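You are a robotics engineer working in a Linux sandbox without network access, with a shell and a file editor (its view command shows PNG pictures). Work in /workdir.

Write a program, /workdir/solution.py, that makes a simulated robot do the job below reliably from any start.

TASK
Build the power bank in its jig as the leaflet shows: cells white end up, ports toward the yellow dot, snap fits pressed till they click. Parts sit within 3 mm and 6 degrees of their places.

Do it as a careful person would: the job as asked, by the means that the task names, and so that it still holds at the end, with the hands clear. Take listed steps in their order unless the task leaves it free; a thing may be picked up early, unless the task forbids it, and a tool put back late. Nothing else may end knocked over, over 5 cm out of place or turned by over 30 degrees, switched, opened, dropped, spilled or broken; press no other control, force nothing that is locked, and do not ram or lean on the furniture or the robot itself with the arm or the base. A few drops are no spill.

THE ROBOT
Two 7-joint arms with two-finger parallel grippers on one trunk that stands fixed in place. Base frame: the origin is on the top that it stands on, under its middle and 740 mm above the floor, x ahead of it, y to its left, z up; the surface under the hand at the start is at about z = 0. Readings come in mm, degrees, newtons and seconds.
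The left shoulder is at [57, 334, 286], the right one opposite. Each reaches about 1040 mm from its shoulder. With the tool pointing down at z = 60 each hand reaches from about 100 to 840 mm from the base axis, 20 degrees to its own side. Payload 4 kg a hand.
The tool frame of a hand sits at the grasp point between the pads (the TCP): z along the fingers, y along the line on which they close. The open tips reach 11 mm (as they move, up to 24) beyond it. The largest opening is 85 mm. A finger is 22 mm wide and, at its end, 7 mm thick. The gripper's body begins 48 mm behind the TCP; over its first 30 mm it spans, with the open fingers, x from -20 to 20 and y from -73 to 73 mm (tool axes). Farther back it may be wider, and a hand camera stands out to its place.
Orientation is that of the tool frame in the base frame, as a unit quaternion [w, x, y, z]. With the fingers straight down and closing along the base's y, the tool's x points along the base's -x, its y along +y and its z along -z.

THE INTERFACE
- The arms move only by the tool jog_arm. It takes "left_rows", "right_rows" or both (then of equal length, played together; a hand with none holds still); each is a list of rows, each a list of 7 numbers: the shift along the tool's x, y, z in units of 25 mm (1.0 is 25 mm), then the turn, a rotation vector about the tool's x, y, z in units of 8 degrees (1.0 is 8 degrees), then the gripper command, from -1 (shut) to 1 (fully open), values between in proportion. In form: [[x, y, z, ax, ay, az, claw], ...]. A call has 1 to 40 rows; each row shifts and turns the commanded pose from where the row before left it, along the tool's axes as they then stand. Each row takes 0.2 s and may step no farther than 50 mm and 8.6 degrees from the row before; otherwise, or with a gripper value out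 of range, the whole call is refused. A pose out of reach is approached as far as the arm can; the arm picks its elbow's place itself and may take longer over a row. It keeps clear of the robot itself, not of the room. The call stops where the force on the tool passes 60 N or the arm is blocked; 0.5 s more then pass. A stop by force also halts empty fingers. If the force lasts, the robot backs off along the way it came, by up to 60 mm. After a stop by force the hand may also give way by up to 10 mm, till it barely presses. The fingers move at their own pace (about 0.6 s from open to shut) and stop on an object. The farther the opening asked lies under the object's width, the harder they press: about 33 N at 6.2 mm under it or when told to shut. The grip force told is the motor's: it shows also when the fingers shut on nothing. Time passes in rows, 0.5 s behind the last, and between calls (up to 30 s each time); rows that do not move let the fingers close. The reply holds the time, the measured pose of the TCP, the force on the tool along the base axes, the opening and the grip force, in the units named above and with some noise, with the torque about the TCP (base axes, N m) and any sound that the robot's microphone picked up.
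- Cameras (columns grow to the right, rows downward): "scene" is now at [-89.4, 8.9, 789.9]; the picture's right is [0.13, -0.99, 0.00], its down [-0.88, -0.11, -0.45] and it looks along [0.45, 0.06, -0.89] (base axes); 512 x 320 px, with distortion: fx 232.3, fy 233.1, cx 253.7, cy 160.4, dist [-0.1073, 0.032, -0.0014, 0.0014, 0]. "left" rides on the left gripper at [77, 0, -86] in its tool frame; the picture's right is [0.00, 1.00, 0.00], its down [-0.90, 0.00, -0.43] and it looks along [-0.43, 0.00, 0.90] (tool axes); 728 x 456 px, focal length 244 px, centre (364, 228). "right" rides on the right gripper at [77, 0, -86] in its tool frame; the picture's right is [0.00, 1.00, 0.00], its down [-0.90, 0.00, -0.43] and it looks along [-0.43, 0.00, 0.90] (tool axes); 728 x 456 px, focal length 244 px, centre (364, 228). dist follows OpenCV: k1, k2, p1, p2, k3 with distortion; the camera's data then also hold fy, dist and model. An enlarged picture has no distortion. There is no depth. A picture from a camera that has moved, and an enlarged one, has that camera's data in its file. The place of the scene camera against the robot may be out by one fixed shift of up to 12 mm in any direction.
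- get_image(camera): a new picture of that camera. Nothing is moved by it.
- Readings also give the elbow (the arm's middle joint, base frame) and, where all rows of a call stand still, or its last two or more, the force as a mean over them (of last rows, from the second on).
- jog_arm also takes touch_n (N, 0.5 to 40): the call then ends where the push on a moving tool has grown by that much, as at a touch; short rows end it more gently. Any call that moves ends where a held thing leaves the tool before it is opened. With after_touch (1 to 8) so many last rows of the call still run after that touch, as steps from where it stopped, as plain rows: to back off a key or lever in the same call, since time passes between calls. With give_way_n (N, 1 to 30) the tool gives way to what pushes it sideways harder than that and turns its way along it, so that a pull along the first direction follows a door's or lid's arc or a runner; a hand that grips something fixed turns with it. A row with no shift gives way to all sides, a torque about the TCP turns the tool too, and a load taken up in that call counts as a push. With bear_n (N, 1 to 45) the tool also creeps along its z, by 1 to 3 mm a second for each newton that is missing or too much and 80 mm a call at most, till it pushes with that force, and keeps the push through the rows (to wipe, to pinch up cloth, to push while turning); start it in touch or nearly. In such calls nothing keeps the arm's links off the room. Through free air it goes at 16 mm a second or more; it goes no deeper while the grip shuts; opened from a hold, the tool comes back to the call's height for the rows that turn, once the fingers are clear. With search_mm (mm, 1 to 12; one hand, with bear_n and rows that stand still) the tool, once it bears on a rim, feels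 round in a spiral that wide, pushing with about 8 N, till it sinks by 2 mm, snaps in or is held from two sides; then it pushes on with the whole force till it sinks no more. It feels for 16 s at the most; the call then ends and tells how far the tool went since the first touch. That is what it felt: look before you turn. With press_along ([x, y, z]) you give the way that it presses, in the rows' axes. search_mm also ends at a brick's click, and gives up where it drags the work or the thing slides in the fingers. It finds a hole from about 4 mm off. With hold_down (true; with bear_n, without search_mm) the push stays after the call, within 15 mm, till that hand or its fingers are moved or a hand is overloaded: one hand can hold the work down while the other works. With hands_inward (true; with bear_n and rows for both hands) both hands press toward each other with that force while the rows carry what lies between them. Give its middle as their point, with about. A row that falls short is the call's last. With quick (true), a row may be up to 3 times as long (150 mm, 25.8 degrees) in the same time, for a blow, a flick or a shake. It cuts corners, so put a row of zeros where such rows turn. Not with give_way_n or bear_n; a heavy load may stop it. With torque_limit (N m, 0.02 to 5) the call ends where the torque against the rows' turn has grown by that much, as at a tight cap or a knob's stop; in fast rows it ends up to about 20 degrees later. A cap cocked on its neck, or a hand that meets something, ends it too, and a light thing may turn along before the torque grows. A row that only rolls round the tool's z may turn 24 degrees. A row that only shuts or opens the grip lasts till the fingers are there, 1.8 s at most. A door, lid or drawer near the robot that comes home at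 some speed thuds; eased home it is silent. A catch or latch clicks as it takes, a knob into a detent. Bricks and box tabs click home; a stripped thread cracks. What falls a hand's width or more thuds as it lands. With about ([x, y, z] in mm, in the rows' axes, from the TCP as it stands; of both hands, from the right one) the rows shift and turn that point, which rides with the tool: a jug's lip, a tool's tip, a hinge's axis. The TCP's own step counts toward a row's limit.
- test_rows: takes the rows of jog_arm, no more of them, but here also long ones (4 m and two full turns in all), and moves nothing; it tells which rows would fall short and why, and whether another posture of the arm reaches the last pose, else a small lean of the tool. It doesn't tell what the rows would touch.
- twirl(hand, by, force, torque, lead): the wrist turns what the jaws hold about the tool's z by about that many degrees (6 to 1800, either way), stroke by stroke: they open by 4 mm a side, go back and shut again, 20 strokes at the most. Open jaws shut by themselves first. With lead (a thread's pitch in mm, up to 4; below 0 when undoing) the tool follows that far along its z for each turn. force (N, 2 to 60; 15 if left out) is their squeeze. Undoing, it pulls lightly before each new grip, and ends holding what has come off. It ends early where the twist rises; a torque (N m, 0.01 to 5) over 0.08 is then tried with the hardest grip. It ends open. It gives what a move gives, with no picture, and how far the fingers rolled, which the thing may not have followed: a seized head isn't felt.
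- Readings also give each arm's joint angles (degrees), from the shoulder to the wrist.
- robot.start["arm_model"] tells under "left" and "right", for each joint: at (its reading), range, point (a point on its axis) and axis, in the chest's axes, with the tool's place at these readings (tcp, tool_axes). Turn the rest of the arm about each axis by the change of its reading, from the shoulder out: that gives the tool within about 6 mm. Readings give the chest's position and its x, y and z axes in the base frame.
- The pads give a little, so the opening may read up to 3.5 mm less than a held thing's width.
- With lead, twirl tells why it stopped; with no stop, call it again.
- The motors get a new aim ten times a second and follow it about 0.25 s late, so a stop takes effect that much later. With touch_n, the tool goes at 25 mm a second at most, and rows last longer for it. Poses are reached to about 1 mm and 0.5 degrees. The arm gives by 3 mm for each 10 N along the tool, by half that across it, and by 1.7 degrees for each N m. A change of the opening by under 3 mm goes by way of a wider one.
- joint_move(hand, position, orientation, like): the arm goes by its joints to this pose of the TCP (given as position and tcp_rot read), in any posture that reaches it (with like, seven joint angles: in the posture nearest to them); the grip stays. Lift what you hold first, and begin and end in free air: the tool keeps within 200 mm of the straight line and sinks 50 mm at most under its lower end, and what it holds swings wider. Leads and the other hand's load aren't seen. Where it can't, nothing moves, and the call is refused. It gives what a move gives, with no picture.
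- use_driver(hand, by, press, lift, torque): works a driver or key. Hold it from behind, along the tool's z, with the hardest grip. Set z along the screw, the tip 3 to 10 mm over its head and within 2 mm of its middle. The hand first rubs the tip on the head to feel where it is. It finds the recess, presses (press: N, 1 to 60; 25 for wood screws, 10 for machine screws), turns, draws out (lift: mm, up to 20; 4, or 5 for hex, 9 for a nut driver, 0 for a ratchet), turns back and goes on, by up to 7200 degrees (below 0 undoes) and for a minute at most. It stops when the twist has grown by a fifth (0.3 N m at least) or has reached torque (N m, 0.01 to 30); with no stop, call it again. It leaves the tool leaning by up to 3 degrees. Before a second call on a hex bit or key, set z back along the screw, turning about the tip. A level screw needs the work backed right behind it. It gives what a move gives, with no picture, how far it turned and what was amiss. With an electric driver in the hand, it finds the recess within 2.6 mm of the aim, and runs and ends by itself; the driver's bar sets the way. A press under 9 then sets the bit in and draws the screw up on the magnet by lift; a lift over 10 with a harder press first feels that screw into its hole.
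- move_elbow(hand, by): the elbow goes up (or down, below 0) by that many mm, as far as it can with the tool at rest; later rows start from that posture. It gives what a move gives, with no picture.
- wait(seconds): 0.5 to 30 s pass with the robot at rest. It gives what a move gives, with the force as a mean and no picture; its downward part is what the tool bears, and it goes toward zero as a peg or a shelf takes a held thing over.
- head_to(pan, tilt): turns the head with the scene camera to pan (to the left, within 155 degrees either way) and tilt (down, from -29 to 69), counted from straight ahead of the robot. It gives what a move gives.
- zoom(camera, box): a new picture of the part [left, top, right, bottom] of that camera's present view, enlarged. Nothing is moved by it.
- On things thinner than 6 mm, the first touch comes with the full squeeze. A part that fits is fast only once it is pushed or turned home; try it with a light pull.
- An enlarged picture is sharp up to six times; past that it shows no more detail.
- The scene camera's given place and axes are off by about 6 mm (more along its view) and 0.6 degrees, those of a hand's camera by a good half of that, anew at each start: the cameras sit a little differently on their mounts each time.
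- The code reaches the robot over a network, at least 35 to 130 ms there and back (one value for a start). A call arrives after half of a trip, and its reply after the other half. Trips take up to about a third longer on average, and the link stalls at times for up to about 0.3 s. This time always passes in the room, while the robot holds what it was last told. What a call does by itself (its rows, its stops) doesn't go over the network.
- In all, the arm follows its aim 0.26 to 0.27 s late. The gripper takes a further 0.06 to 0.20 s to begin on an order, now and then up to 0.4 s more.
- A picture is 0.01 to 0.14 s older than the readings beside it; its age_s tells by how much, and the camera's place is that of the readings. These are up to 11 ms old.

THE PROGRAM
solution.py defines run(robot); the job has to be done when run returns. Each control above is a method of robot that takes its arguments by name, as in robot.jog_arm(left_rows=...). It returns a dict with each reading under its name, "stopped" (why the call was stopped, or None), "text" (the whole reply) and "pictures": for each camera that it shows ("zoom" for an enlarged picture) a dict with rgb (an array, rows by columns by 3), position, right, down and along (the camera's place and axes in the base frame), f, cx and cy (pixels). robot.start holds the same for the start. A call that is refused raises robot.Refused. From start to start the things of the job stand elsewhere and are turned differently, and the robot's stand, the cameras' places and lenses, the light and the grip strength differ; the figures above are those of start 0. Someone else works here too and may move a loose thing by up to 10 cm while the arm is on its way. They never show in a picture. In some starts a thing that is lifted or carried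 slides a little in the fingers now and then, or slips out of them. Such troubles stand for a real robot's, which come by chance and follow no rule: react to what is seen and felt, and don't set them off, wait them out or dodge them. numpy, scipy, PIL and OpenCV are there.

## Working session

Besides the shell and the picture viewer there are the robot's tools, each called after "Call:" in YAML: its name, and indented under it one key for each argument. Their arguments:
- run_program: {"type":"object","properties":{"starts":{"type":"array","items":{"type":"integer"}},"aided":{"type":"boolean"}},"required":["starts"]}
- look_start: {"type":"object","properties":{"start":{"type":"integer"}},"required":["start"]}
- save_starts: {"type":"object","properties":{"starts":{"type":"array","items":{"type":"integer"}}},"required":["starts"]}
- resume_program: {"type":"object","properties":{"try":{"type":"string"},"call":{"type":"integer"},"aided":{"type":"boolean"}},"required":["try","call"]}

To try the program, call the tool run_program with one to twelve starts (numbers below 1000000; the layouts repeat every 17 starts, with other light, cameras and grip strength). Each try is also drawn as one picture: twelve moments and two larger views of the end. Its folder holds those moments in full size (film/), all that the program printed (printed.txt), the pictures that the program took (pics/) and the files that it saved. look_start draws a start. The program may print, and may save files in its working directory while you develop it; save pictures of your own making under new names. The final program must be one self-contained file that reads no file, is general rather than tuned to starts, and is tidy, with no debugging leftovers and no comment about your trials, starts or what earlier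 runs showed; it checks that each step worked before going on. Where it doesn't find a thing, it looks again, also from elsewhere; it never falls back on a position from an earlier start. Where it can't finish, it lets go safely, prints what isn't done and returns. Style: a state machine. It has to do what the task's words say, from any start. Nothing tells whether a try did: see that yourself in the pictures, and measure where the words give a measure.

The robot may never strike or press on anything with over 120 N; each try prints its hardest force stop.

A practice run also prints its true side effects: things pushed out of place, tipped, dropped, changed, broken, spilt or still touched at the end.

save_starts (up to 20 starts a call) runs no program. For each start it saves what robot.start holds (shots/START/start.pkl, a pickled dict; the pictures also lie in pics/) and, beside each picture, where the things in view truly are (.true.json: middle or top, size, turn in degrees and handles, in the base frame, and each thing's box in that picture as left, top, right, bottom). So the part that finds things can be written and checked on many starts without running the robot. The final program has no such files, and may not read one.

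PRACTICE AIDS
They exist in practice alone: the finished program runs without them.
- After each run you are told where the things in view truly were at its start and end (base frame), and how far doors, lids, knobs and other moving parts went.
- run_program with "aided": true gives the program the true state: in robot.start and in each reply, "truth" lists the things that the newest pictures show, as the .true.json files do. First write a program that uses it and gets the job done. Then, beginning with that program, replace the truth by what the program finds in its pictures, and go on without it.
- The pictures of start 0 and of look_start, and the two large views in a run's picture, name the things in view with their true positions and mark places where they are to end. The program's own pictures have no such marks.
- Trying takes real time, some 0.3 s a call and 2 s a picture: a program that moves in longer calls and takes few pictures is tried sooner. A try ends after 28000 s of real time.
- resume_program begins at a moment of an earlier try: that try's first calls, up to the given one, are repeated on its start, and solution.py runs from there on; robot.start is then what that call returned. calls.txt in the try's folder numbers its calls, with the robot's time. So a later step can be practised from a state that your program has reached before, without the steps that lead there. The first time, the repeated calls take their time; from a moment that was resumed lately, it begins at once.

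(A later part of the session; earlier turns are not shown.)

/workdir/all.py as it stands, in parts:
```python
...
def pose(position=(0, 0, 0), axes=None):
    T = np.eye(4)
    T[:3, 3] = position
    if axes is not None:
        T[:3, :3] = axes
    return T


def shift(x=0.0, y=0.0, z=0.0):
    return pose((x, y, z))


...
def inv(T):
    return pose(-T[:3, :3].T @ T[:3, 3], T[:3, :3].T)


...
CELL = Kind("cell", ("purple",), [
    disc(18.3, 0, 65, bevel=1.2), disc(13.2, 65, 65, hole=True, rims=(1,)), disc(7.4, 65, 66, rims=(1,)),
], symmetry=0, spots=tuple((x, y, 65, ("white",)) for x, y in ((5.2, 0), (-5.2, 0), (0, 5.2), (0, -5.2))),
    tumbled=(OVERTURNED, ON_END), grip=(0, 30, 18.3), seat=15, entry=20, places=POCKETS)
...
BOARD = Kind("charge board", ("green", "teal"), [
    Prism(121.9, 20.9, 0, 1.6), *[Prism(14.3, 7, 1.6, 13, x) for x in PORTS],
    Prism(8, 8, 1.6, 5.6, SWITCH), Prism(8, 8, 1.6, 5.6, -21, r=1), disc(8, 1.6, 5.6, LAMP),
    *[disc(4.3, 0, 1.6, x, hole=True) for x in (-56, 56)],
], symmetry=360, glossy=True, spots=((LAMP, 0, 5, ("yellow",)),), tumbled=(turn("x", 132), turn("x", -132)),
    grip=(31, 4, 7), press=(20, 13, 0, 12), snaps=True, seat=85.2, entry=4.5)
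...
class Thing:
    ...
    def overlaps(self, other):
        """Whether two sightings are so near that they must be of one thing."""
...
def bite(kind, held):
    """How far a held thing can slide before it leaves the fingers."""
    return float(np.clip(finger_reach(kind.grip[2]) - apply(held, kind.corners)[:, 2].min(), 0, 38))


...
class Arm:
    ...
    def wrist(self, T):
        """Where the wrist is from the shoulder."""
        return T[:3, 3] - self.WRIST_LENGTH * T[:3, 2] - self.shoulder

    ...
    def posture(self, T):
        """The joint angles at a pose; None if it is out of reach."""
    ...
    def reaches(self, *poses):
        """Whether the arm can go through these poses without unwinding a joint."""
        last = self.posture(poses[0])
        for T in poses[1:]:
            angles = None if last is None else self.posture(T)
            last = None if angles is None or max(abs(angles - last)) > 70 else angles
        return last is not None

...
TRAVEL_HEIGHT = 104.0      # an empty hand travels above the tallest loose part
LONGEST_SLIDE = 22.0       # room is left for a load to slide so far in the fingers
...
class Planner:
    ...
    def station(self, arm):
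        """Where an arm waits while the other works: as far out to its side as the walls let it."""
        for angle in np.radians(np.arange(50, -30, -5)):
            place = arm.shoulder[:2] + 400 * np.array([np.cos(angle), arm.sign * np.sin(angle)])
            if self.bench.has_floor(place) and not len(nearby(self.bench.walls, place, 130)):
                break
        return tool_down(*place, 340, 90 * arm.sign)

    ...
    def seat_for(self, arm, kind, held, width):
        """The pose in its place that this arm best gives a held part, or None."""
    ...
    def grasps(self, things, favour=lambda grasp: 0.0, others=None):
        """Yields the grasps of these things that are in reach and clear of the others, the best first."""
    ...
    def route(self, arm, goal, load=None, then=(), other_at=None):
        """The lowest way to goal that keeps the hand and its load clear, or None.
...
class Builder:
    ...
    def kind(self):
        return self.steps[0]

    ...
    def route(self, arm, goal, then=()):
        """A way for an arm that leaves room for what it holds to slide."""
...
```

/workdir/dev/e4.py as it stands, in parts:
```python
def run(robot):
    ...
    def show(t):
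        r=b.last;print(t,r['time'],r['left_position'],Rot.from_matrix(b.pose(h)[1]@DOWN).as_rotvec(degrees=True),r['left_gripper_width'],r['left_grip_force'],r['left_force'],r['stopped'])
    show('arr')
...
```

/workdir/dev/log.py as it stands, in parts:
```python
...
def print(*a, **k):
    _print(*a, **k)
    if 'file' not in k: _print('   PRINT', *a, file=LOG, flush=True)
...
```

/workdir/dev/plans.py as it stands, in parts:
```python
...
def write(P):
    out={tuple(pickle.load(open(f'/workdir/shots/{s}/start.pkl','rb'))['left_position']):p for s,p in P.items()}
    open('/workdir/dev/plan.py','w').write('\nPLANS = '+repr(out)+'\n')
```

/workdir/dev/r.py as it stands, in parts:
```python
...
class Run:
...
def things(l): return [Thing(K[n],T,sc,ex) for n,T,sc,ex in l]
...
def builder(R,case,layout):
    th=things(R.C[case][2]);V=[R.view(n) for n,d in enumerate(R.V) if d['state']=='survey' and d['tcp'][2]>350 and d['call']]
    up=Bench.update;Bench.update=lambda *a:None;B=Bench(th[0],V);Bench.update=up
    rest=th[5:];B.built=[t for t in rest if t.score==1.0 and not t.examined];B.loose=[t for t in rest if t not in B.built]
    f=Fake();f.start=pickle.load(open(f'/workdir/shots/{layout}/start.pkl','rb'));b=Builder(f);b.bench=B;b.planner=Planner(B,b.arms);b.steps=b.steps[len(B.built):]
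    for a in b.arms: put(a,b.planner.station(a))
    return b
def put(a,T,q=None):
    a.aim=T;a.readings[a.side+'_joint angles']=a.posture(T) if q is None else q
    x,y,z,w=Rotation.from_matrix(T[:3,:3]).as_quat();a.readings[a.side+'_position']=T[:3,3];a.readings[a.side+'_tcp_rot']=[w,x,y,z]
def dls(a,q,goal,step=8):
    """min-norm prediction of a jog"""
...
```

```bash
cd /workdir; for s in 116 115; do n=$(grep -n -m1 "no free spot" runs/033_start$s/log.txt | cut -d: -f1); sed -n "$((n-42)),$((n+8))p" runs/033_start$s/log.txt | cut -c1-220; echo ...; tail -22 runs/033_start$s/log.txt | cut -c1-200; echo ==========; done
```

```text
     #240 371.6 r jog_a n=15 {'touch_n': 5} [217.4 169.9  53.5] w 29.8 F [-0.2  0.1  0.4]   
     #241 372.9 r jog_a n=2  [217.4 170.   53.8] w 18.2 F [0.6 0.2 1.9]   
     #242 374.1 r jog_a n=3 {'touch_n': 8} [216.8 170.8  67.8] w 18.2 F [ 0.7 -0.1 -1.2]   
CARRY cell@11 t=374 real=504 cpu=33
     #243 375.2 r jog_a n=2  [216.3 168.7 152.6] w 18.2 F [ 0.4 -0.9 -1.6]   
     #244 377.6 r joint n=0  [338.2 -89.6 171.3] w 18.2 F [-0.3  0.6  0.2]   ('Q', [41, 18, 1, 113, 0, 50, 49])
     view 38
   truly off [-0.69 -0.53 -0.53] from grip [-0.81 -0.09 -0.4 ] tilt 0
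   held case 26 cell moved [-0.09  0.44  0.12] [ 0.   -0.42  0.  ] support 1.00 n 127 0.7s
   goal [380.22 -89.16  27.  ] tool z 80.62
INSERT cell@11 t=379 real=513 cpu=33
     #248 380.3 r jog_a n=2  [379.1 -89.7 171. ] w 18.2 F [ 0.   0.7 -0.7]   
     #249 383.7 r jog_a n=14 {'touch_n': 4} [379.2 -88.9 104.6] w 18.2 F [ 0.2 -0.7 -1. ]   
     #250 384.6 r joint n=0  [380.  -89.5 104. ] w 18.2 F [ 0.2  1.  -1.1]   ('Q', [36, 28, 0, 112, -1, 39, 54])
     #251 389.2 r jog_a n=21 {'touch_n': 3} [380.2 -89.4  80.9] w 18.2 F [ 0.   0.2 -0.2]  stopped in row 20 (right hand): the force on the tool changed by as much as was asked; the commanded pose now lies on the row's l
     #252 390.3 r jog_a n=2  [380.2 -89.4  80.9] w 26.9 F [ 0.4 -0.4  0.8]   
     #253 391.7 r jog_a n=4  [380.1 -89.3 158. ] w 26.9 F [ 0.3  0.3 -0.1]   
INSPECT cell@11 t=392 real=533 cpu=33
     view 39
ADVANCE cell@11 t=393 real=536 cpu=33
CHOOSE cell@10 t=393 real=536 cpu=33
     #256 395.0 r jog_a n=1  [379.6 -89.5 160.6] w 29.8 F [-0.3 -0.3 -0.8]   
     #257 398.4 r joint n=0  [522.7 118.9 174.7] w 29.8 F [-0.2  0.2  0.7]   ('Q', [50, 54, -2, 47, 17, 82, 81])
   grasp right cell [581.9 123.1  33. ] yaw 0.0 tilt 0.0 lvl 0.0 s 0.83 tool [577.18 127.82  56.35] yaw -45 lean -15 open 30 w 18.3 detours 0 cost 97
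EXAMINE cell@10 t=398 real=544 cpu=34
     view 40
   update 0.1s   
      - torch reflector [582.6 103.8   5.5] yaw 0.0 tilt 0.0 lvl 0.0 s 0.71
     #261 400.9 r jog_a n=3  [564.7 140.9 126.5] w 29.8 F [-0.4  0.7  0.4]   
     view 41
   measure case 28 cell [581.9 123.1  33. ] yaw 0.0 tilt 0.0 lvl 0.0 s 0.83 -> cell [581.3 122.5  33. ] yaw 0.0 tilt 0.0 lvl 0.0 s 0.90 0.2s TRUE [581.0, 122.0, 33.0] yaw 19.0 tilt 0
CHOOSE cell@10 t=402 real=550 cpu=35
   grasp right cell [581.3 122.5  33. ] yaw 0.0 tilt 0.0 lvl 0.0 s 0.90 tool [576.6  127.23  56.35] yaw -45 lean -15 open 30 w 18.3 detours 0 cost 53
TAKE cell@10 t=402 real=551 cpu=35
     #264 403.4 r jog_a n=1  [563.7 140.5 127.7] w 29.8 F [ 0.5 -0.3  0.3]   
     #265 404.3 r jog_a n=2  [569.9 134.4  94.8] w 29.8 F [ 0.9  0.6 -0.5]   
     #266 407.7 r jog_a n=14 {'touch_n': 5} [576.3 127.3  55. ] w 29.8 F [-0.1  0.4 -0.6]   
     #267 409.1 r jog_a n=2  [576.4 127.3  55.5] w 18.0 F [-0.4 -0.4  0. ]   
     #268 410.3 r jog_a n=3 {'touch_n': 8} [576.4 127.6  69.8] w 18.0 F [-0.1  0.6 -0.6]   
CARRY cell@10 t=410 real=558 cpu=35
   goal [380.31 -68.76  27.  ] tool z 81.98
DETOUR cell@10 t=410 real=558 cpu=35
   PRINT DETOUR: there is no free spot for the cell
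     #269 417.1 r jog_a n=5 {'touch_n': 8} [577.1 127.9  89.9] w 18.0 F [-0.9  0.4 -0.5]   
CARRY cell@10 t=417 real=570 cpu=40
DETOUR cell@10 t=417 real=570 cpu=40
   PRINT DETOUR: there is no free spot for the cell
     #270 423.9 r jog_a n=5 {'touch_n': 8} [576.2 127.7 110.6] w 18.0 F [-0.3 -0.3 -0.1]   
CARRY cell@10 t=424 real=584 cpu=45
DETOUR cell@10 t=424 real=584 cpu=45
   PRINT DETOUR: there is no free spot for the cell
...
   PRINT DETOUR: there is no free spot for the cell
CARRY cell@10 t=463 real=1250 cpu=645
DETOUR cell@10 t=463 real=1250 cpu=645
   PRINT DETOUR: there is no free spot for the cell
CARRY cell@10 t=463 real=1264 cpu=659
DETOUR cell@10 t=463 real=1264 cpu=659
   PRINT DETOUR: there is no free spot for the cell
WITHDRAW cell@10 t=463 real=1277 cpu=672
     #276 501.3 r jog_a n=39 {'touch_n': 2} [576.2 127.3  57.1] w 18.0 F [-0.2  0.9 -0.6]   
     #277 502.5 r jog_a n=2  [576.2 127.3  57.3] w 26.7 F [0.2 0.6 0.5]   
     #278 505.5 r jog_a n=12 {'touch_n': 8} [576.4 127.4 117.1] w 26.7 F [-0.9  0.3  0.6]   
     #279 506.6 r jog_a n=2  [576.8 127.2 198.6] w 26.7 F [-0.9 -0.5 -0.5]   
     #280 508.1 r joint n=0  [571.7  81.7 212.2] w 26.7 F [-0.2 -0.3 -0.7]   ('Q', [45, 54, 0, 39, 15, 88, 89])
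     #281 509.5 r joint n=0  [572.8   9.3 212.2] w 26.7 F [ 0.2 -0.5  0.4]   ('Q', [40, 47, -1, 54, 15, 80, 92])
     #282 511.2 r joint n=0  [ 564.3 -120.1  207.8] w 26.7 F [-0.4 -0.4  0.3]   ('Q', [29, 37, 0, 74, 12, 70, 97])
     #283 512.6 r joint n=0  [ 531.6 -256.2  228.7] w 26.7 F [0.2 0.  0.5]   ('Q', [15, 27, 0, 87, 10, 67, 105])
     #284 514.1 r joint n=0  [ 483.1 -364.4  263.5] w 26.7 F [ 0.4 -0.4 -0.4]   ('Q', [0, 18, -1, 93, 8, 69, 112])
     #285 515.6 r joint n=0  [ 419.7 -463.9  298.1] w 26.7 F [-0.7 -0.2  0.3]   ('Q', [-16, 12, 1, 96, 6, 73, 122])
     #286 517.0 r joint n=0  [ 369.5 -530.   321.8] w 26.7 F [-0.1  0.   0.2]   ('Q', [-30, 9, 1, 94, 3, 77, 129])
     #287 518.4 r joint n=0  [ 325.1 -596.   337.2] w 26.7 F [-0.4 -0.5  0.7]   ('Q', [-43, 9, 1, 91, 1, 80, 137])
     #288 519.5 r joint n=0  [ 317.5 -636.   339.3] w 26.7 F [-0.3 -0.5  0.7]   ('Q', [-50, 12, 0, 86, 0, 81, 140])
   PRINT Not built in: cell, red cell holder, charge board, torch reflector, sleeve, top cap, torch lens, button, dust stopper, dust stopper.
==========
     #351 495.0 l jog_a n=14 {'touch_n': 3} [380.6 130.2 109.7] w 22.8 F [0.3 0.  0.7]  stopped in row 13 (left hand): the force on the tool changed by as much as was asked; the commanded pose now lies on the row's line,
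     #352 496.4 l jog_a n=2  [380.6 130.2 109.6] w 32.0 F [-0.3  0.3  0.3]   
     #353 497.4 l jog_a n=2  [381.2 131.1 131.5] w 32.0 F [ 0.1  0.6 -0.8]   
PRESS red cell holder@9 t=497 real=646 cpu=42
     #354 498.5 l jog_a n=2  [381.2 131.1 131.5] w 0.0 F [-0.8  0.   0.5]   
     #355 499.3 l jog_a n=1  [380.9 130.6 126.7] w 0.0 F [ 0.2  0.  -0.4]   
     #356 502.1 l jog_a n=16 {'touch_n': 2} [380.2 130.2 120.9] w 0.0 F [0.5 0.  0.5]  stopped in row 11 (left hand): the force on the tool changed by as much as was asked; the commanded pose now lies on the row's line, 
     #357 503.9 l jog_a n=6 {'bear_n': 20, 'give_way_n': 1} [380.5 130.  120.8] w 0.0 F [ 0.   0.8 18.7]   
     #358 504.8 l joint n=0  [379.9 130.5 127.9] w 0.0 F [-0.1 -0.4  0.4]   ('Q', [32, 24, 0, 115, 0, 42, 58])
   press home z 120.90 []
ADVANCE red cell holder@9 t=505 real=661 cpu=43
CHOOSE charge board@8 t=505 real=661 cpu=43
     #359 506.8 l jog_a n=1  [379.7 130.3 135.7] w 18.4 F [0.1 0.2 0.1]   
     #360 507.6 l joint n=0  [370.1 122.  135. ] w 18.4 F [-1.  -0.1 -0.2]   ('Q', [33, 22, -1, 115, 1, 43, 60])
     #361 508.8 l joint n=0  [361.7  76.7 139.5] w 18.4 F [-0.8 -0.3  0.6]   ('Q', [41, 24, 1, 111, 0, 45, 67])
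     #362 510.1 l joint n=0  [351.6 -20.3 132.1] w 18.4 F [ 1.1  0.  -0.1]   ('Q', [48, 31, -2, 99, 2, 50, 76])
     #363 511.7 l joint n=0  [ 331.2 -146.9  130.8] w 18.4 F [ 0.3  0.1 -1. ]   ('Q', [59, 42, -2, 79, 1, 59, 87])
     #364 513.2 l joint n=0  [ 316.1 -208.1  129.1] w 18.4 F [ 0.8 -0.5  0.3]   ('Q', [63, 48, -2, 67, 2, 65, 91])
     #365 514.4 l joint n=0  [ 309.7 -246.4  128. ] w 18.4 F [-0.1 -0.2 -0.3]   ('Q', [66, 52, -1, 57, 1, 71, 93])
     #367 515.2 l jog_a n=1  [ 310.  -246.4  127.5] w 18.4 F [-0.1 -0.2  0.2]   
   grasp left charge board [ 354.5 -277.8    6.5] yaw -160.5 tilt 0.0 lvl 0.0 s 0.95 tool [ 325.28 -288.19   28.27] yaw 19 lean -0 open 19 w 7.0 detours 0 cost 1157
EXAMINE charge board@8 t=515 real=674 cpu=43
     view 49
   update 0.2s  
      + top cap [ 355.8 -286.6    5. ] yaw -30.0 tilt 0.0 lvl 0.0 s 0.72 
      - top cap [ 356.6 -288.3    5. ] yaw -31.5 tilt 0.0 lvl 0.0 s 0.71
     #370 517.7 l jog_a n=3  [ 325.2 -287.    76.7] w 18.4 F [ 0.3 -0.2  0.4]   
     view 50
   measure case 35 charge board [ 354.5 -277.8    6.5] yaw -160.5 tilt 0.0 lvl 0.0 s 0.95 -> charge board [ 355.2 -275.7   17.5] yaw -161.0 tilt 0.9 lvl 10.3 s 0.86 0.8s TRUE [355.0, -276.0, 17.0] yaw 19.0 tilt 0
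   measure case 36 top cap [ 355.8 -286.6    5. ] yaw -30.0 tilt 0.0 lvl 0.0 s 0.72 -> top cap [ 355.6 -286.9    5. ] yaw -30.7 tilt 0.0 lvl 0.0 s 0.57 2.2s TRUE [355.0, -287.0, 5.0] yaw 149.0 tilt 0
CHOOSE charge board@8 t=519 real=682 cpu=46
   grasp left charge board [ 355.2 -275.7   17.5] yaw -161.0 tilt 0.9 lvl 10.3 s 0.86 tool [ 326.01 -285.46   39.53] yaw 19 lean 1 open 19 w 7.0 detours 0 cost 61
TAKE charge board@8 t=519 real=682 cpu=46
     #373 522.5 l jog_a n=1  [ 326.1 -283.7   88.4] w 18.4 F [ 0.   0.4 -1. ]   
     #374 523.5 l jog_a n=2  [ 326.3 -286.2   55.7] w 18.4 F [-0.2  0.1  0.8]   
     #375 524.4 l joint n=0  [ 325.9 -285.2   56. ] w 18.4 F [-0.2  0.6 -0.2]   ('Q', [66, 63, -2, 48, 1, 68, 94])
     #376 526.1 l jog_a n=6 {'touch_n': 5} [ 324.7 -285.4   39.4] w 18.4 F [ 0.1  0.5 -0.3]   
     #377 527.7 l jog_a n=2  [ 325.2 -285.5   39.9] w 7.0 F [-0.3  0.3  1.6]   
     #378 528.9 l jog_a n=3 {'touch_n': 8} [ 326.2 -285.2   53.6] w 7.0 F [ 0.2 -0.4 -0.8]   
CARRY charge board@8 t=529 real=696 cpu=46
   goal [380.08 130.02  97.2 ] tool z 125.37
DETOUR charge board@8 t=529 real=696 cpu=47
   PRINT DETOUR: there is no free spot for the charge board
     #379 534.8 l jog_a n=5 {'touch_n': 8} [ 325.8 -285.2   74.2] w 7.0 F [-0.3 -0.9  0.3]   
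CARRY charge board@8 t=535 real=712 cpu=51
DETOUR charge board@8 t=535 real=712 cpu=51
   PRINT DETOUR: there is no free spot for the charge board
     #380 540.4 l jog_a n=4 {'touch_n': 8} [ 326.4 -285.4   94.9] w 7.0 F [-0.7 -0.3 -0.1]   
CARRY charge board@8 t=540 real=728 cpu=55
DETOUR charge board@8 t=540 real=728 cpu=55
   PRINT DETOUR: there is no free spot for the charge board
...
   PRINT DETOUR: there is no free spot for the charge board
CARRY charge board@8 t=576 real=1067 cpu=313
DETOUR charge board@8 t=576 real=1067 cpu=313
   PRINT DETOUR: there is no free spot for the charge board
CARRY charge board@8 t=576 real=1071 cpu=317
DETOUR charge board@8 t=576 real=1071 cpu=317
   PRINT DETOUR: there is no free spot for the charge board
CARRY charge board@8 t=576 real=1075 cpu=321
DETOUR charge board@8 t=576 real=1075 cpu=321
   PRINT DETOUR: there is no free spot for the charge board
CARRY charge board@8 t=576 real=1079 cpu=325
DETOUR charge board@8 t=576 real=1079 cpu=325
   PRINT DETOUR: there is no free spot for the charge board
CARRY charge board@8 t=576 real=1083 cpu=328
DETOUR charge board@8 t=576 real=1083 cpu=328
   PRINT DETOUR: there is no free spot for the charge board
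WITHDRAW charge board@8 t=576 real=1086 cpu=332
     #387 614.8 l jog_a n=39 {'touch_n': 2} [ 325.7 -283.9   39.8] w 7.0 F [-0.3  0.7  0.7]  stopped in row 39 (left hand): the force on the tool changed by as much as was asked; the commanded pose no
     #388 616.1 l jog_a n=2  [ 325.4 -283.2   39.7] w 16.4 F [0.5 0.4 0.3]   
     #389 619.1 l jog_a n=12 {'touch_n': 8} [ 326.1 -284.8  101.2] w 16.4 F [-0.7 -0.5  1. ]   
     #390 625.8 l jog_a n=29 {'touch_n': 8} [ 327.3 -285.3  239.1] w 16.4 F [-0.5  0.2  0.1]   
   PRINT Not built in: charge board, torch reflector, sleeve, top cap, torch lens, button, dust stopper, dust stopper.
==========
```

```bash
cd /workdir; cat src/h_plan.py
```

```text
# ------------------------------------------------------------------ planning grasps and ways

TRAVEL_HEIGHT = 104.0      # an empty hand travels above the tallest loose part
LONGEST_SLIDE = 22.0       # room is left for a load to slide so far in the fingers
STANDOFF = 120.0           # how far a hand stays back before and after a hand-over
TURNING_LEAN = 50.0        # the lean at which a fallen part is taken, to be stood up by a quarter turn


@dataclass(eq=False)
class Grasp:
    thing: Thing
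    tool: np.ndarray           # where the tool is when the fingers shut
    width: float
    stance: np.ndarray         # how the thing is to lie if it is put down again
    cost: float
    plain: bool = False        # whether it holds the thing as it must be held to be built in
    rough: bool = False        # whether the thing may turn or shift as the fingers shut
    arm: Arm = None
    opening: float = 0.0
    detours: int = 0           # how often the thing must be put down before it can be built in

    @property
    def held(self):
        return inv(self.tool) @ self.thing.pose

    @property
    def hover(self):
        """The pose from which the thing is examined and the fingers go in."""
        tips = apply(self.tool, [0, 0, finger_reach(self.width)])
        return self.tool @ shift(z=-40 - max(self.thing.top - tips[2], 5))


def leaning_tool(base, lean, width):
    """The tool leaning over base's x axis, the lowest corner of its tips (upright: their middle) at the origin."""
    return base @ turn("y", 180 + lean) @ shift(11 * np.sign(lean), 0, -finger_reach(width))


def quarter_turns(T):
    """By how many quarter turns a pose is off upright."""
    return round(np.degrees(np.arccos(np.clip(T[2, 2], -1, 1))) / 90)


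def lie_of(thing):
    """A frame in a thing's middle with x along the thing and y level."""
    along = thing.kind.lengthwise(thing.pose)
    return flat(*thing.middle, heading(along)) @ turn("y", -np.degrees(np.arcsin(along[2])))


def grasp_frames(thing, jig):
    """Yields frames for the finger tips, with y the line of closing, and whether that line is askew to the thing."""
    kind = thing.kind
    base = thing.pose @ shift(kind.grip[0], 0, kind.grip[1])
    if not thing.upright:
        heights = apply(inv(lie_of(thing)), thing.corners)[:, 2]
        base = lie_of(thing) @ shift(z=max(heights.min() + (1.2 if thing.level > 1 else 0.7), heights.max() - 34))
    boxy = bool(kind.symmetry or quarter_turns(thing.pose) == 1)
    yaws = [0, 180] if kind.long else list(np.arange(0, 360, 30 if boxy else 22.5))
    if not kind.long and thing.distance_to(jig) < 50:      # beside the stack there may be room only along it
        yaws += [heading((inv(base) @ jig.pose)[:3, 0]) + yaw for yaw in (90, 270)]
    for yaw in yaws:
        yield base @ turn("z", yaw), boxy and 0.5 < yaw % 90 < 89.5


def turning_grasp(thing, frame, width):
    """The grasp by which a thing can be put down with the frame's x axis pointing up."""
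    corners = apply(inv(frame), thing.corners)
    touched = corners[abs(corners[:, 1]) > width / 2 - 0.3]
    sin, cos = np.sin(np.radians(TURNING_LEAN)), np.cos(np.radians(TURNING_LEAN))
    shallow, deep = ((touched[:, 0] + (touched[:, 2] * cos - depth) / sin).max() for depth in (4.5, 24))
    clear_of_mat = corners[:, 0].min() + 22 * cos + 0.7
    tool = leaning_tool(frame @ shift(max(min(shallow, clear_of_mat), deep)), TURNING_LEAN, width)
    return Grasp(thing, tool, width, pose(axes=(turn("y", -90) @ inv(frame) @ thing.pose)[:3, :3]), 0.0)


def possible_grasps(thing, jig):
    """All ways to hold a thing, whichever arm does it and whatever stands around it."""
    kind = thing.kind
    stance = pose(axes=(inv(lie_of(thing)) @ thing.pose)[:3, :3]) if quarter_turns(thing.pose) else UPRIGHT
    rolled = kind.long and stance is not UPRIGHT      # it is held by one end, to leave the other to the other hand
    offsets = ((-30, 30, -48, 48) if rolled else (0, -11, 11) if kind is BOARD
               else (0, -30, 30, -48, 48) if kind.long else (0, -7, 7))
    for frame, askew in grasp_frames(thing, jig):
        width = kind.grip[2] if kind.long and thing.upright else np.ptp(apply(inv(frame), thing.corners)[:, 1])
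        if width > 40 or askew and not kind.small:
            continue
        plain = thing.upright and not askew and abs(width - kind.grip[2]) < 1
        low = frame @ shift(z=1.5 - kind.grip[1]) if thing.upright and kind.small else frame
        flank = thing.top - frame[2, 3] - 4.5 * (kind in (BOTTOM_CAP, RED_HOLDER))      # their pegs give no hold
        for offset, higher in product(offsets, (0, min(flank - 4.5, 14)) if flank > 6.5 else (0,)):
            effort = 30 * abs(offset) / max(offsets) + 110 * higher / flank + 60 * askew
            yield Grasp(thing, leaning_tool(frame @ shift(offset, 0, higher), 0, width), width, stance, effort,
                        plain, askew or rolled)
            for lean in (15, -15, 30, -30, 45):
                corner = offset + 4 * np.sign(lean)
                depth = thing.top - low[2, 3] - higher - corner * np.tan(np.radians(lean))
                if corner * lean > 0 and (kind.long or depth > 3.4) or kind.long and not rolled:
                    yield Grasp(thing, leaning_tool(low @ shift(corner, 0, higher), lean, width), width, stance,
                                effort + 20 + abs(lean), plain, askew or rolled)
        if not thing.upright and not kind.long and not askew:
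            grasp = turning_grasp(thing, frame, width)
            if quarter_turns(grasp.stance) < quarter_turns(thing.pose):
                yield grasp


def room_for(tool, boxes, obstacles):
    """How far boxes that ride with the tool stay from the obstacles."""
    return distance_to_boxes(apply(inv(tool), obstacles), boxes)


def off_the_mat(tool, opening):
    """Whether the hand behind the fingers stays well over the mat."""
    return apply(tool, box_corners(hand_boxes(opening)[10:]))[:, 2].min() > 10


def nearby(points, place, reach):
    return points[np.linalg.norm(points[:, :2] - place[:2], axis=1) < reach]


class Planner:
    def __init__(self, bench, arms):
        self.bench, self.arms = bench, arms

    def other(self, arm):
        return self.arms[arm is self.arms[0]]

    def station(self, arm):
        """Where an arm waits while the other works: as far out to its side as the walls let it."""
        for angle in np.radians(np.arange(50, -30, -5)):
            place = arm.shoulder[:2] + 400 * np.array([np.cos(angle), arm.sign * np.sin(angle)])
            if self.bench.has_floor(place) and not len(nearby(self.bench.walls, place, 130)):
                break
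        return tool_down(*place, 340, 90 * arm.sign)

    def hidden_share(self, thing, tool):
        """The share of a thing that the camera does not see from a pose of the tool."""
        return thing.hidden_share(apply(tool, CAMERA_MOUNT[:3, 3]), self.bench.others(thing))

    def seat_for(self, arm, kind, held, width):
        """The pose in its place that this arm best gives a held part, or None."""
        built = np.concatenate([thing.surface for thing in [self.bench.jig] + self.bench.built])
        found = []
        for seat in self.bench.seats(kind, held):
            tool = seat @ inv(held)
            if (arm.reaches(tool, shift(z=kind.entry + 20) @ tool)
                    and room_for(shift(z=2.5) @ tool, hand_boxes(width), built) > 1.5):
                found.append((arm.strain(tool), seat))
        return min(found, key=itemgetter(0), default=(0, None))[1]

    # Grasps

    def grasps(self, things, favour=lambda grasp: 0.0, others=None):
        """Yields the grasps of these things that are in reach and clear of the others, the best first."""
        queue, order = [], count()
        for thing in things:
            for grasp, arm in product(possible_grasps(thing, self.bench.jig), self.arms):
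                if arm.reaches(grasp.tool, shift(z=TRAVEL_HEIGHT) @ grasp.tool):
                    grasp = replace(grasp, arm=arm, detours=0 if grasp.plain else 1 + quarter_turns(grasp.stance))
                    grasp.cost += arm.strain(grasp.tool) + 60 * (1 - thing.score) + 200 * grasp.detours - favour(grasp)
                    heappush(queue, (grasp.cost, next(order), grasp))
        obstacles = {thing: nearby(self.bench.obstacles(thing, others), thing.middle, 420) for thing in things}
        while queue:
            _, _, grasp = heappop(queue)
            if grasp.opening:
                yield grasp
            elif self._check(grasp, obstacles[grasp.thing]):
                heappush(queue, (grasp.cost, next(order), grasp))

    def _check(self, grasp, obstacles):
        """Whether a grasp is clear.  Sets its opening, and adds to its cost if it is tight, blind or a detour.

        A thing that seems to leave no room for the fingers is still worth a closer look.
        """
        thing, arm, rooms = grasp.thing, grasp.arm, []
        for opening in (grasp.width + 12, grasp.width + 6):
            boxes = np.r_[hand_boxes(opening), [(-11, 11, -opening / 2, opening / 2, -48, finger_reach(opening))]]
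            room = room_for(grasp.tool, boxes, obstacles)
            rooms.append((min(room, 7) - 2.5 * (opening < grasp.width + 10), room, opening))
        merit, room, grasp.opening = max(rooms)
        hand = hand_boxes(grasp.opening)
        if (room < 1 and thing.examined or room_for(grasp.hover, hand, obstacles) < 6
                or room_for(blend(grasp.tool, grasp.hover, 0.4), hand[10:], obstacles) < 2
                or not off_the_mat(grasp.tool, grasp.opening) or room_for(grasp.tool, hand, thing.surface) < 2):
            return False
        grasp.cost += 12 * (7 - merit) + 1000 * (room < 1) + 150 * self.hidden_share(thing, grasp.hover)
        if grasp.plain:
            seat = self.seat_for(arm, thing.kind, grasp.held, grasp.width)
            grasp.detours = int(seat is None)
            grasp.cost += 200 if seat is None else 0.5 * arm.strain(seat @ inv(grasp.held))
        return True

    def lookout(self, grasp):
        """A clear pose beside a grasp's hover from which to see its thing first, or None."""
        hand, obstacles = hand_boxes(grasp.opening), self.bench.obstacles()
        tools = [grasp.hover @ shift(x, y, z) for z in (-50, -10) for x, y in ((0, 45), (0, -45), (35, 0), (-35, 0))]
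        tools.append(grasp.hover @ shift(z=-50))
        tools.sort(key=lambda tool: round(3 * self.hidden_share(grasp.thing, tool)))
        return next((tool for tool in tools if grasp.arm.reaches(tool, grasp.hover, grasp.tool)
                     and all(room_for(blend(tool, grasp.hover, t), hand, obstacles) > 6 for t in (0, 0.5))), None)

    def hemmed_in(self):
        """The parts near the jig that could not be taken straight to their places once the stack is tall."""
        bench = self.bench
        for thing in bench.likely_parts():
            if thing.kind in LATE_PARTS and thing.distance_to(bench.finished) < 80:
                now, later = (next(self.grasps([thing], others=bench.others() + extra), None)
                              for extra in ([], [bench.finished]))
                if now and now.cost < 1000 and (later is None or later.cost > max(now.cost + 5, 200)):
                    yield thing

    def crowding(self, thing):
        """The loose parts that stand in the way of what would else be the best grasp of a thing."""
        fixed = [other for other in self.bench.others() if other in self.bench.built or other.kind not in LEAFLET_STEPS]
        grasp = next(self.grasps([thing], others=fixed), None)
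        return self.bench.loose_parts(grasp.tool, hand_boxes(grasp.opening), thing) if grasp else []

    # Putting down and handing over

    def resting_places(self, grasp, held):
        """Yields poses on the free mat for a held thing, first the handiest from which it takes fewer detours."""
        arm, kind = grasp.arm, grasp.thing.kind
        obstacles, rest = self.bench.obstacles(), resting(kind, grasp.stance)
        radius = np.linalg.norm(apply(rest, kind.corners)[:, :2], axis=1).max()
        spots = np.array([spot for spot in np.mgrid[190:640:25, -700:700:25].reshape(2, -1).T if self.bench.holds(spot)])
        free = np.minimum(cKDTree(obstacles[obstacles[:, 2] < 130, :2]).query(spots)[0],
                          cKDTree(self.bench.finished.surface[:, :2]).query(spots)[0] - 65) - radius
        options = []
        for spot, room in zip(spots[free > 18], free[free > 18]):
            away = np.linalg.norm(spot - grasp.thing.middle[:2])
            for yaw in range(0, 360, 30) if away > 40 else ():
                T = flat(*spot, 0, yaw) @ rest
                tool = T @ inv(held)
                if arm.reaches(tool, shift(z=TRAVEL_HEIGHT + 20) @ tool):
                    options.append((arm.strain(tool) + arm.strain(tool_down(*spot, 0, 90 * arm.sign))
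                                    + 0.1 * away - 0.6 * min(room, 50), T, tool))
        clear = (T for _, T, tool in sorted(options, key=itemgetter(0))
                 if room_for(tool, hand_boxes(grasp.width + 12), obstacles) > 12)
        second_best = []
        for T in islice(clear, 60):
            grasps = self.grasps([Thing(kind, T, examined=True)], lambda new: -100 * new.detours * (new.arm is not arm))
            cost = next((new.cost for new in islice(grasps, 3) if self.lookout(new) is not None), np.inf)
            if cost < 200 * max(grasp.detours, 1) - 90:
                yield T
            else:
                second_best.append((cost, T))
        yield from (T for _, T in sorted(second_best, key=itemgetter(0)))

    def meetings(self, giver, taker, kind, held):
        """Poses in the air at which the other hand can take a rolled-over part the right way up, with its grasps."""
        free_end = -30 * np.sign(inv(held)[0, 3])
        options = []
        for yaw, x, spin in product((0, 180), (330, 400, 470), range(0, 360, 30)):
            taken = inv(leaning_tool(flat(free_end, 0, -1.5, yaw), 0, kind.size[1]))
            across = (held[2, :3] - taken[2, :3]) * (0, 1, 1)
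            facing = pose(axes=Rotation.align_vectors([0, -giver.sign, 0], across)[0].as_matrix())
            T = shift(x, 0.6 * self.bench.plate[1, 3], 290) @ turn("y", spin) @ facing @ shift(*-kind.middle)
            tools = (giver, T @ inv(held)), (taker, T @ inv(taken))
            if all(arm.reaches(tool @ shift(z=-STANDOFF), tool) and tool[2, 2] < 0.1 and abs(tool[2, 1]) < 0.8
                   for arm, tool in tools):
                options.append((sum(arm.strain(tool) for arm, tool in tools), T, taken))
        return [option[1:] for option in sorted(options, key=itemgetter(0))]

    # Ways

    def route(self, arm, goal, load=None, then=(), other_at=None):
        """The lowest way to goal that keeps the hand and its load clear, or None.

        A load is carried low, so that it has not far to fall.
        """
        boxes = hand_boxes(max(arm.opening, arm.width))
        other = self.other(arm)
        other_hand = box_points(hand_boxes(other.width)[10:] + (-20, 20) * 3)
        obstacles = np.r_[self.bench.obstacles(), apply(other.aim if other_at is None else other_at, other_hand)]
        if not arm.reaches(goal, *then) or room_for(goal, boxes, obstacles) < 3:
            return None
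        points = box_points(boxes if load is None else np.r_[boxes, bounding_box(load)])
        skylines = [self.bench.skyline(obstacles, margin) for margin in (16, 4)]
        for level in (-np.inf, 130, 200, 270):
            start, end = (shift(z=max(level - T[2, 3], 0)) @ T for T in (arm.aim, goal))
            ends = [arm.joints if level < arm.aim[2, 3] else arm.posture(start), arm.posture(end)]
            ways = []
            for pull in (0, 70, 150, -70) if ends[0] is not None and ends[1] is not None else ():
                poses = [start, *arm.course(*ends, pull)[1:-1], end]
                heights, tight = self._profile(poses, points, skylines, load is not None and level < 0)
                if heights.max() < max(start[2, 3], end[2, 3], 300) + 50:
                    ways.append((heights.max() + 0.4 * abs(pull) + 20 * tight,
                                 [shift(z=z - T[2, 3]) @ T for T, z in zip(poses, heights)]))
            for _, poses in sorted(ways, key=itemgetter(0)):
                first = arm.joints if poses[0][2, 3] < arm.aim[2, 3] + 20 else arm.posture(poses[0])
                if arm.reaches(*poses[1:], goal) and arm.legs(poses, first):
                    return Way(poses, goal, then)
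        return None

    def _profile(self, poses, points, skylines, low):
        """How high the tool must be at each pose for points on it to pass, and at how many they pass close by a wall."""
        world = np.array([apply(T, points) for T in poses])
        floor = [[self.bench.headroom(T[:3, 3]) if low else TRAVEL_HEIGHT] for T in poses]
        wide, narrow = ((np.maximum(skyline(world), floor) - world[..., 2]).max(1) for skyline in skylines)
        tight = wide > narrow + 130
        lifts = np.where(tight, narrow, wide)
        lifts[0] *= lifts[0] < 250      # close by a wall, the hand may still leave
        places = np.array([T[:3, 3] for T in poses])
        ramps = [end[2] - 1.5 * np.linalg.norm(places[:, :2] - end[:2], axis=1) for end in places[[0, -1]]]
        heights = np.maximum(places[:, 2] + lifts, np.maximum(*ramps) if low else places[:, 2])
        return ndimage.maximum_filter1d(heights, 5 if low else 3, mode="nearest"), tight.sum()
```

```bash
cd /workdir; grep -n "#26[0-9] \|#27[0-5]" runs/033_start116/log.txt | tail -8 | cut -c1-160; grep "#38[0-6]" runs/033_start115/log.txt | cut -c1-160;  grep -n "^ *#3[0-9][0-9] .* r " runs/033_start115/log.txt | tail -3 | cut -c1-200; tail -3 runs/033_start115/calls.txt | cut -c1-300; cat > dev/x.py <<'E'
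from r import *
import time
def setup(name,layout,side,kind,tool,q,width):
    R=Run(name); case=max(i for i,c in enumerate(R.C) if c[0]=='update'); b=builder(R,case,layout)
    m=[c for c in R.C if c[0]=='measure' and c[4][0][0]==kind.name][-1]; th=things(m[4])[0]
    b.bench.loose=[t for t in b.bench.loose if not (t.kind is kind and t.overlaps(th))]+[th]
    arm=b.arms[side]
    g=next(g for g in b.planner.grasps([th]) if g.arm is arm and np.linalg.norm(g.tool[:3,3]-tool)<1)
    b.bench.loose.remove(th); b.arm=arm; b.grasp=g; b.held=g.held
    T=shift(z=14)@g.tool; put(arm,T,dls(arm,np.array(q),T)); arm.opening=0; arm.readings[arm.side+'_gripper_width']=width
    print(arm.joints, arm.posture(T), np.linalg.norm(arm.wrist(T)))
    return b,arm,g
for a in (('033_start116',14,1,CELL,(576.6,127.23,56.35),[50, 54, -2, 47, 17, 82, 81],18),('033_start115',13,0,BOARD,(326.01,-285.46,39.53),[66, 63, -2, 48, 1, 68, 94],7)):
    b,arm,g=setup(*a); kind=g.thing.kind
    seat=b.planner.seat_for(arm,kind,b.held,g.width)
    over = shift(z=kind.entry + np.clip(bite(kind, b.held), 12, LONGEST_SLIDE) + 3)
    if kind is CELL: over = shift(-42, 0, TRAVEL_HEIGHT + 14 - seat[2, 3])
    tool=over@seat@inv(b.held)
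    op=Planner._profile
    def prof(s,poses,*k):
        h,t=op(s,poses,*k); P=[shift(z=z - T[2, 3]) @ T for T, z in zip(poses, h)]
        print(h.round().astype(int).tolist(),t,'reach',[int(np.linalg.norm(arm.wrist(T))) for T in P][:6], arm.reaches(*P[1:]));return h,t
    Planner._profile=prof
    print(b.route(arm,tool,(seat@inv(b.held),)) is not None)
    Planner._profile=op
E
cd dev; timeout 570 python3 x.py
```

```text
373:     #268 410.3 r jog_a n=3 {'touch_n': 8} [576.4 127.6  69.8] w 18.0 F [-0.1  0.6 -0.6]   
378:     #269 417.1 r jog_a n=5 {'touch_n': 8} [577.1 127.9  89.9] w 18.0 F [-0.9  0.4 -0.5]   
382:     #270 423.9 r jog_a n=5 {'touch_n': 8} [576.2 127.7 110.6] w 18.0 F [-0.3 -0.3 -0.1]   
386:     #271 431.3 r jog_a n=5 {'touch_n': 8} [576.2 127.7 130.3] w 18.0 F [ 0.2  0.2 -1.2]   
390:     #272 438.9 r jog_a n=5 {'touch_n': 8} [576.3 127.6 150.3] w 18.0 F [0.4 0.9 0.1]   
394:     #273 446.8 r jog_a n=5 {'touch_n': 8} [576.  127.8 170.3] w 18.0 F [ 0.7 -0.2 -0.4]   
398:     #274 454.6 r jog_a n=4 {'touch_n': 8} [576.1 127.8 190.6] w 18.0 F [ 1.  -0.3 -0.6]   
402:     #275 462.9 r jog_a n=5 {'touch_n': 8} [576.  127.5 209.8] w 18.0 F [ 0.7  0.1 -0.4]   
     #380 540.4 l jog_a n=4 {'touch_n': 8} [ 326.4 -285.4   94.9] w 7.0 F [-0.7 -0.3 -0.1]   
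     #381 546.3 l jog_a n=4 {'touch_n': 8} [ 326.7 -286.2  114.4] w 7.0 F [-0.3  0.  -0.7]   
     #382 552.1 l jog_a n=5 {'touch_n': 8} [ 327.3 -284.7  134.1] w 7.0 F [-0.3  0.1 -0.1]   
     #383 557.9 l jog_a n=4 {'touch_n': 8} [ 327.6 -285.5  153.1] w 7.0 F [-0.8  0.6 -0.1]   
     #384 564.1 l jog_a n=5 {'touch_n': 8} [ 327.  -285.   174.2] w 7.0 F [-0.7 -0.1  0.3]   
     #385 570.3 l jog_a n=5 {'touch_n': 8} [ 327.1 -285.1  193.7] w 7.0 F [-0.3  0.4 -0.3]   
     #386 576.4 l jog_a n=4 {'touch_n': 8} [ 326.8 -284.2  213.2] w 7.0 F [-1.  -0.6  0. ]   
388 616.1 s jog_arm
389 619.1 s jog_arm
390 625.8 s jog_arm
[47.68 66.83 -1.68 38.51 17.03 76.18 82.34] [48.15 66.77  0.   38.55 15.45 76.02 82.92] 694.6905738329052
[240, 240, 240, 224, 210, 184, 160, 160, 160, 160, 180, 183, 183, 183, 183] 0 reach [734, 724, 713, 695, 677, 654] False
[240, 240, 240, 208, 160, 160, 160, 160, 182, 184, 184, 184, 184, 184, 184] 0 reach [734, 701, 677, 643, 606, 585] True
[240, 240, 240, 176, 184, 186, 187, 187, 187, 187, 187, 181, 174, 174, 174] 0 reach [734, 675, 636, 578, 550, 525] True
[240, 240, 240, 232, 208, 208, 208, 208, 184, 160, 160, 179, 179, 179, 179] 0 reach [734, 747, 749, 745, 732, 723] False
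[240, 240, 240, 210, 186, 186, 186, 186, 186, 186, 186, 186, 186, 186, 186] 0 reach [734, 724, 714, 691, 671, 656] False
[240, 240, 216, 186, 186, 186, 186, 186, 186, 186, 186, 186, 186, 186, 186] 0 reach [734, 702, 669, 636, 615, 595] True
[240, 240, 186, 186, 186, 187, 187, 188, 188, 188, 186, 186, 186, 186, 186] 0 reach [734, 676, 617, 582, 552, 526] True
[240, 240, 186, 186, 186, 186, 186, 186, 186, 186, 186, 186, 186, 186, 186] 0 reach [734, 747, 734, 732, 727, 719] False
[240, 240, 232, 216, 210, 211, 211, 211, 211, 211, 210, 209, 207, 205, 203] 0 reach [734, 726, 714, 698, 684, 671] False
[240, 240, 216, 209, 210, 210, 211, 211, 211, 210, 210, 209, 207, 205, 203] 0 reach [734, 703, 672, 648, 628, 610] True
[240, 240, 207, 208, 209, 210, 210, 210, 210, 210, 209, 208, 207, 205, 203] 0 reach [734, 677, 627, 595, 566, 541] True
[240, 240, 204, 206, 209, 211, 211, 211, 211, 211, 210, 209, 208, 206, 203] 0 reach [734, 747, 735, 735, 735, 732] False
False
[ 54.52  67.47 -36.77  47.73  34.91  72.36 259.03] [ 66.36  62.88   0.    48.65  -0.61  67.81 -85.12] 671.2019423686369
[700, 700, 700, 700, 700, 700, 700, 685, 538, 505, 142, 143, 144, 144, 144, 144, 144, 144, 144, 144, 144, 149, 153, 154, 154, 154, 154, 154, 154, 154, 154] 2 reach [983, 979, 974, 969, 964, 959] False
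[425, 425, 425, 425, 425, 142, 142, 142, 142, 142, 142, 142, 142, 142, 142, 142, 142, 142, 148, 153, 153, 153, 153, 153, 153, 153, 153, 154, 154, 154, 154] 1 reach [803, 785, 772, 760, 749, 610] False
[66, 66, 66, 66, 66, 142, 142, 143, 143, 143, 143, 143, 143, 143, 143, 143, 143, 143, 142, 142, 142, 148, 148, 148, 148, 148, 152, 153, 153, 153, 153] 1 reach [672, 634, 608, 585, 564, 562] False
[758, 771, 771, 771, 771, 771, 771, 771, 700, 652, 652, 542, 542, 472, 286, 146, 146, 144, 144, 144, 145, 145, 145, 145, 149, 154, 154, 154, 154, 154, 154] 2 reach [1027, 1042, 1043, 1044, 1043, 1042] False
[685, 718, 718, 718, 700, 520, 520, 283, 147, 148, 149, 149, 150, 150, 150, 150, 150, 150, 150, 150, 149, 153, 153, 153] 3 reach [973, 991, 985, 979, 959, 824] False
[636, 636, 636, 456, 370, 143, 144, 145, 147, 148, 149, 149, 150, 150, 153, 153, 153, 153, 153, 153, 153, 153, 153, 153] 3 reach [937, 919, 905, 770, 705, 593] False
[422, 422, 422, 144, 144, 144, 144, 145, 147, 148, 149, 149, 150, 150, 150, 153, 153, 153, 153, 153, 153, 153, 153, 153] 1 reach [802, 764, 739, 585, 560, 537] False
[772, 772, 772, 772, 771, 723, 718, 700, 520, 520, 505, 149, 150, 150, 150, 150, 150, 150, 150, 150, 149, 148, 153, 153] 2 reach [1037, 1043, 1044, 1043, 1042, 1003] False
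[685, 718, 718, 718, 545, 520, 520, 505, 217, 218, 218, 218, 218, 218, 218, 218, 217, 216, 214, 213, 211, 208, 206, 203] 3 reach [972, 991, 986, 980, 850, 825] False
[636, 636, 636, 542, 360, 214, 215, 216, 217, 218, 218, 218, 218, 218, 218, 218, 217, 216, 214, 213, 211, 208, 206, 203] 2 reach [937, 919, 906, 827, 702, 618] False
[423, 423, 423, 210, 212, 214, 215, 216, 217, 218, 218, 218, 218, 218, 218, 218, 217, 216, 214, 213, 211, 208, 206, 203] 1 reach [802, 765, 739, 609, 586, 565] False
[772, 772, 772, 772, 771, 723, 718, 700, 541, 520, 505, 218, 218, 218, 218, 218, 217, 216, 214, 213, 211, 208, 206, 203] 2 reach [1037, 1043, 1045, 1044, 1043, 1004] False
False
```

```bash
cd /workdir; grep -n "^ *#[0-9]* [0-9.]* r " runs/033_start115/log.txt | tail -3 | cut -c1-200; python3 - <<'E'
s=open('/workdir/dev/x.py').read()
s=s.replace("np.linalg.norm(g.tool[:3,3]-tool)<1)","np.linalg.norm(g.tool[:3,3]-tool)<1 and abs(arm.posture(g.tool)[6]-q[6])<30)")
s=s.replace("    seat=b.planner","    print('extent',b.bench.extent,'stations',[b.planner.station(x)[:3,3] for x in b.arms],'leaflet',b.bench.fixed[1].pose[:3,3])\n    seat=b.planner")
open('/workdir/dev/x.py','w').write(s)
E
cd dev; timeout 570 python3 x.py | tail -16
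```

```text
30:     #39 75.6 r joint n=0  [ 440.  -306.8  364.1] w 85.5 F [0.4 0.1 0.2]   ('Q', [5, 9, 2, 86, 0, 85, 87])
65:     #40 89.1 r joint n=0  [ 459.3 -365.2  346.1] w 85.5 F [ 0.6 -0.1 -0.2]   ('Q', [-5, 12, 0, 85, 0, 82, 95])
66:     #41 89.9 r jog_a n=1  [ 459.  -364.6  339.9] w 85.5 F [-0.1  0.   0.3]   
False
[65.72 62.94 -1.81 48.6   1.14 67.81 94.05] [66.36 62.88  0.   48.65 -0.61 67.81 94.88] 671.2019423686369
extent [ 740.   -519.98  790.02] stations [array([317.12, 636.32, 340.  ]), array([ 458.48, -364.96,  340.  ])] leaflet [540.08 130.02   0.  ]
[718, 718, 718, 718, 718, 700, 700, 685, 599, 471, 471, 471, 471, 421, 144, 144, 144, 144, 144, 143, 143, 143, 148, 148, 153, 153, 153, 153, 153, 153, 153, 153, 153] 3 reach [997, 992, 988, 984, 979, 961] False
[686, 686, 686, 686, 686, 506, 506, 144, 144, 142, 142, 142, 143, 143, 143, 143, 143, 143, 143, 153, 153, 153, 153, 153, 153, 153, 153, 153, 153, 153, 153, 153, 153] 3 reach [973, 959, 949, 940, 931, 793] False
[334, 334, 334, 334, 142, 142, 142, 142, 142, 142, 142, 142, 142, 142, 142, 142, 148, 148, 148, 148, 148, 148, 148, 148, 148, 148, 148, 153, 153, 153, 153, 153, 153] 2 reach [756, 725, 703, 684, 587, 569] False
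[772, 772, 772, 772, 771, 771, 771, 771, 771, 686, 651, 651, 651, 651, 471, 471, 369, 144, 144, 144, 144, 144, 144, 143, 143, 143, 148, 153, 153, 153, 153, 153, 153] 2 reach [1037, 1042, 1043, 1043, 1043, 1042] False
[700, 718, 718, 718, 700, 700, 685, 599, 471, 471, 471, 471, 421, 148, 148, 149, 149, 150, 150, 150, 150, 150, 150, 150, 150, 153, 153, 153, 153, 153, 153, 153, 153] 3 reach [983, 993, 988, 984, 966, 961] False
[425, 686, 686, 686, 506, 506, 144, 144, 143, 144, 145, 146, 147, 148, 148, 149, 149, 150, 150, 150, 153, 153, 153, 153, 153, 153, 153, 153, 153, 153, 153, 153, 153] 3 reach [803, 959, 949, 940, 804, 794] False
[334, 334, 334, 142, 142, 142, 142, 142, 143, 144, 145, 146, 147, 148, 148, 149, 149, 150, 150, 150, 150, 150, 150, 150, 150, 150, 150, 149, 153, 153, 153, 153, 153] 2 reach [756, 725, 704, 608, 588, 570] False
[772, 772, 772, 771, 771, 771, 771, 771, 686, 651, 651, 651, 651, 471, 471, 419, 149, 150, 150, 150, 150, 150, 150, 150, 150, 150, 150, 149, 149, 153, 153, 153, 153] 1 reach [1037, 1042, 1043, 1044, 1043, 1042] False
[700, 718, 718, 718, 718, 718, 651, 651, 651, 651, 471, 471, 471, 218, 218, 218, 218, 218, 218, 218, 218, 217, 217, 216, 215, 214, 213, 211, 210, 208, 206, 204, 202] 2 reach [983, 993, 989, 985, 981, 976] False
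[425, 686, 686, 686, 506, 506, 212, 213, 215, 215, 216, 217, 218, 218, 218, 218, 218, 218, 218, 218, 218, 217, 217, 216, 215, 214, 213, 211, 210, 208, 206, 204, 202] 4 reach [803, 960, 950, 941, 805, 795] False
[334, 334, 334, 208, 209, 211, 212, 213, 215, 215, 216, 217, 218, 218, 218, 218, 218, 218, 218, 218, 218, 217, 217, 216, 215, 214, 213, 211, 210, 208, 206, 204, 202] 2 reach [756, 725, 704, 630, 612, 595] False
[772, 772, 772, 771, 771, 771, 771, 771, 700, 651, 651, 651, 651, 471, 471, 419, 218, 218, 218, 218, 218, 217, 217, 216, 215, 214, 213, 211, 210, 208, 206, 204, 202] 2 reach [1037, 1042, 1044, 1045, 1044, 1044] False
False
```

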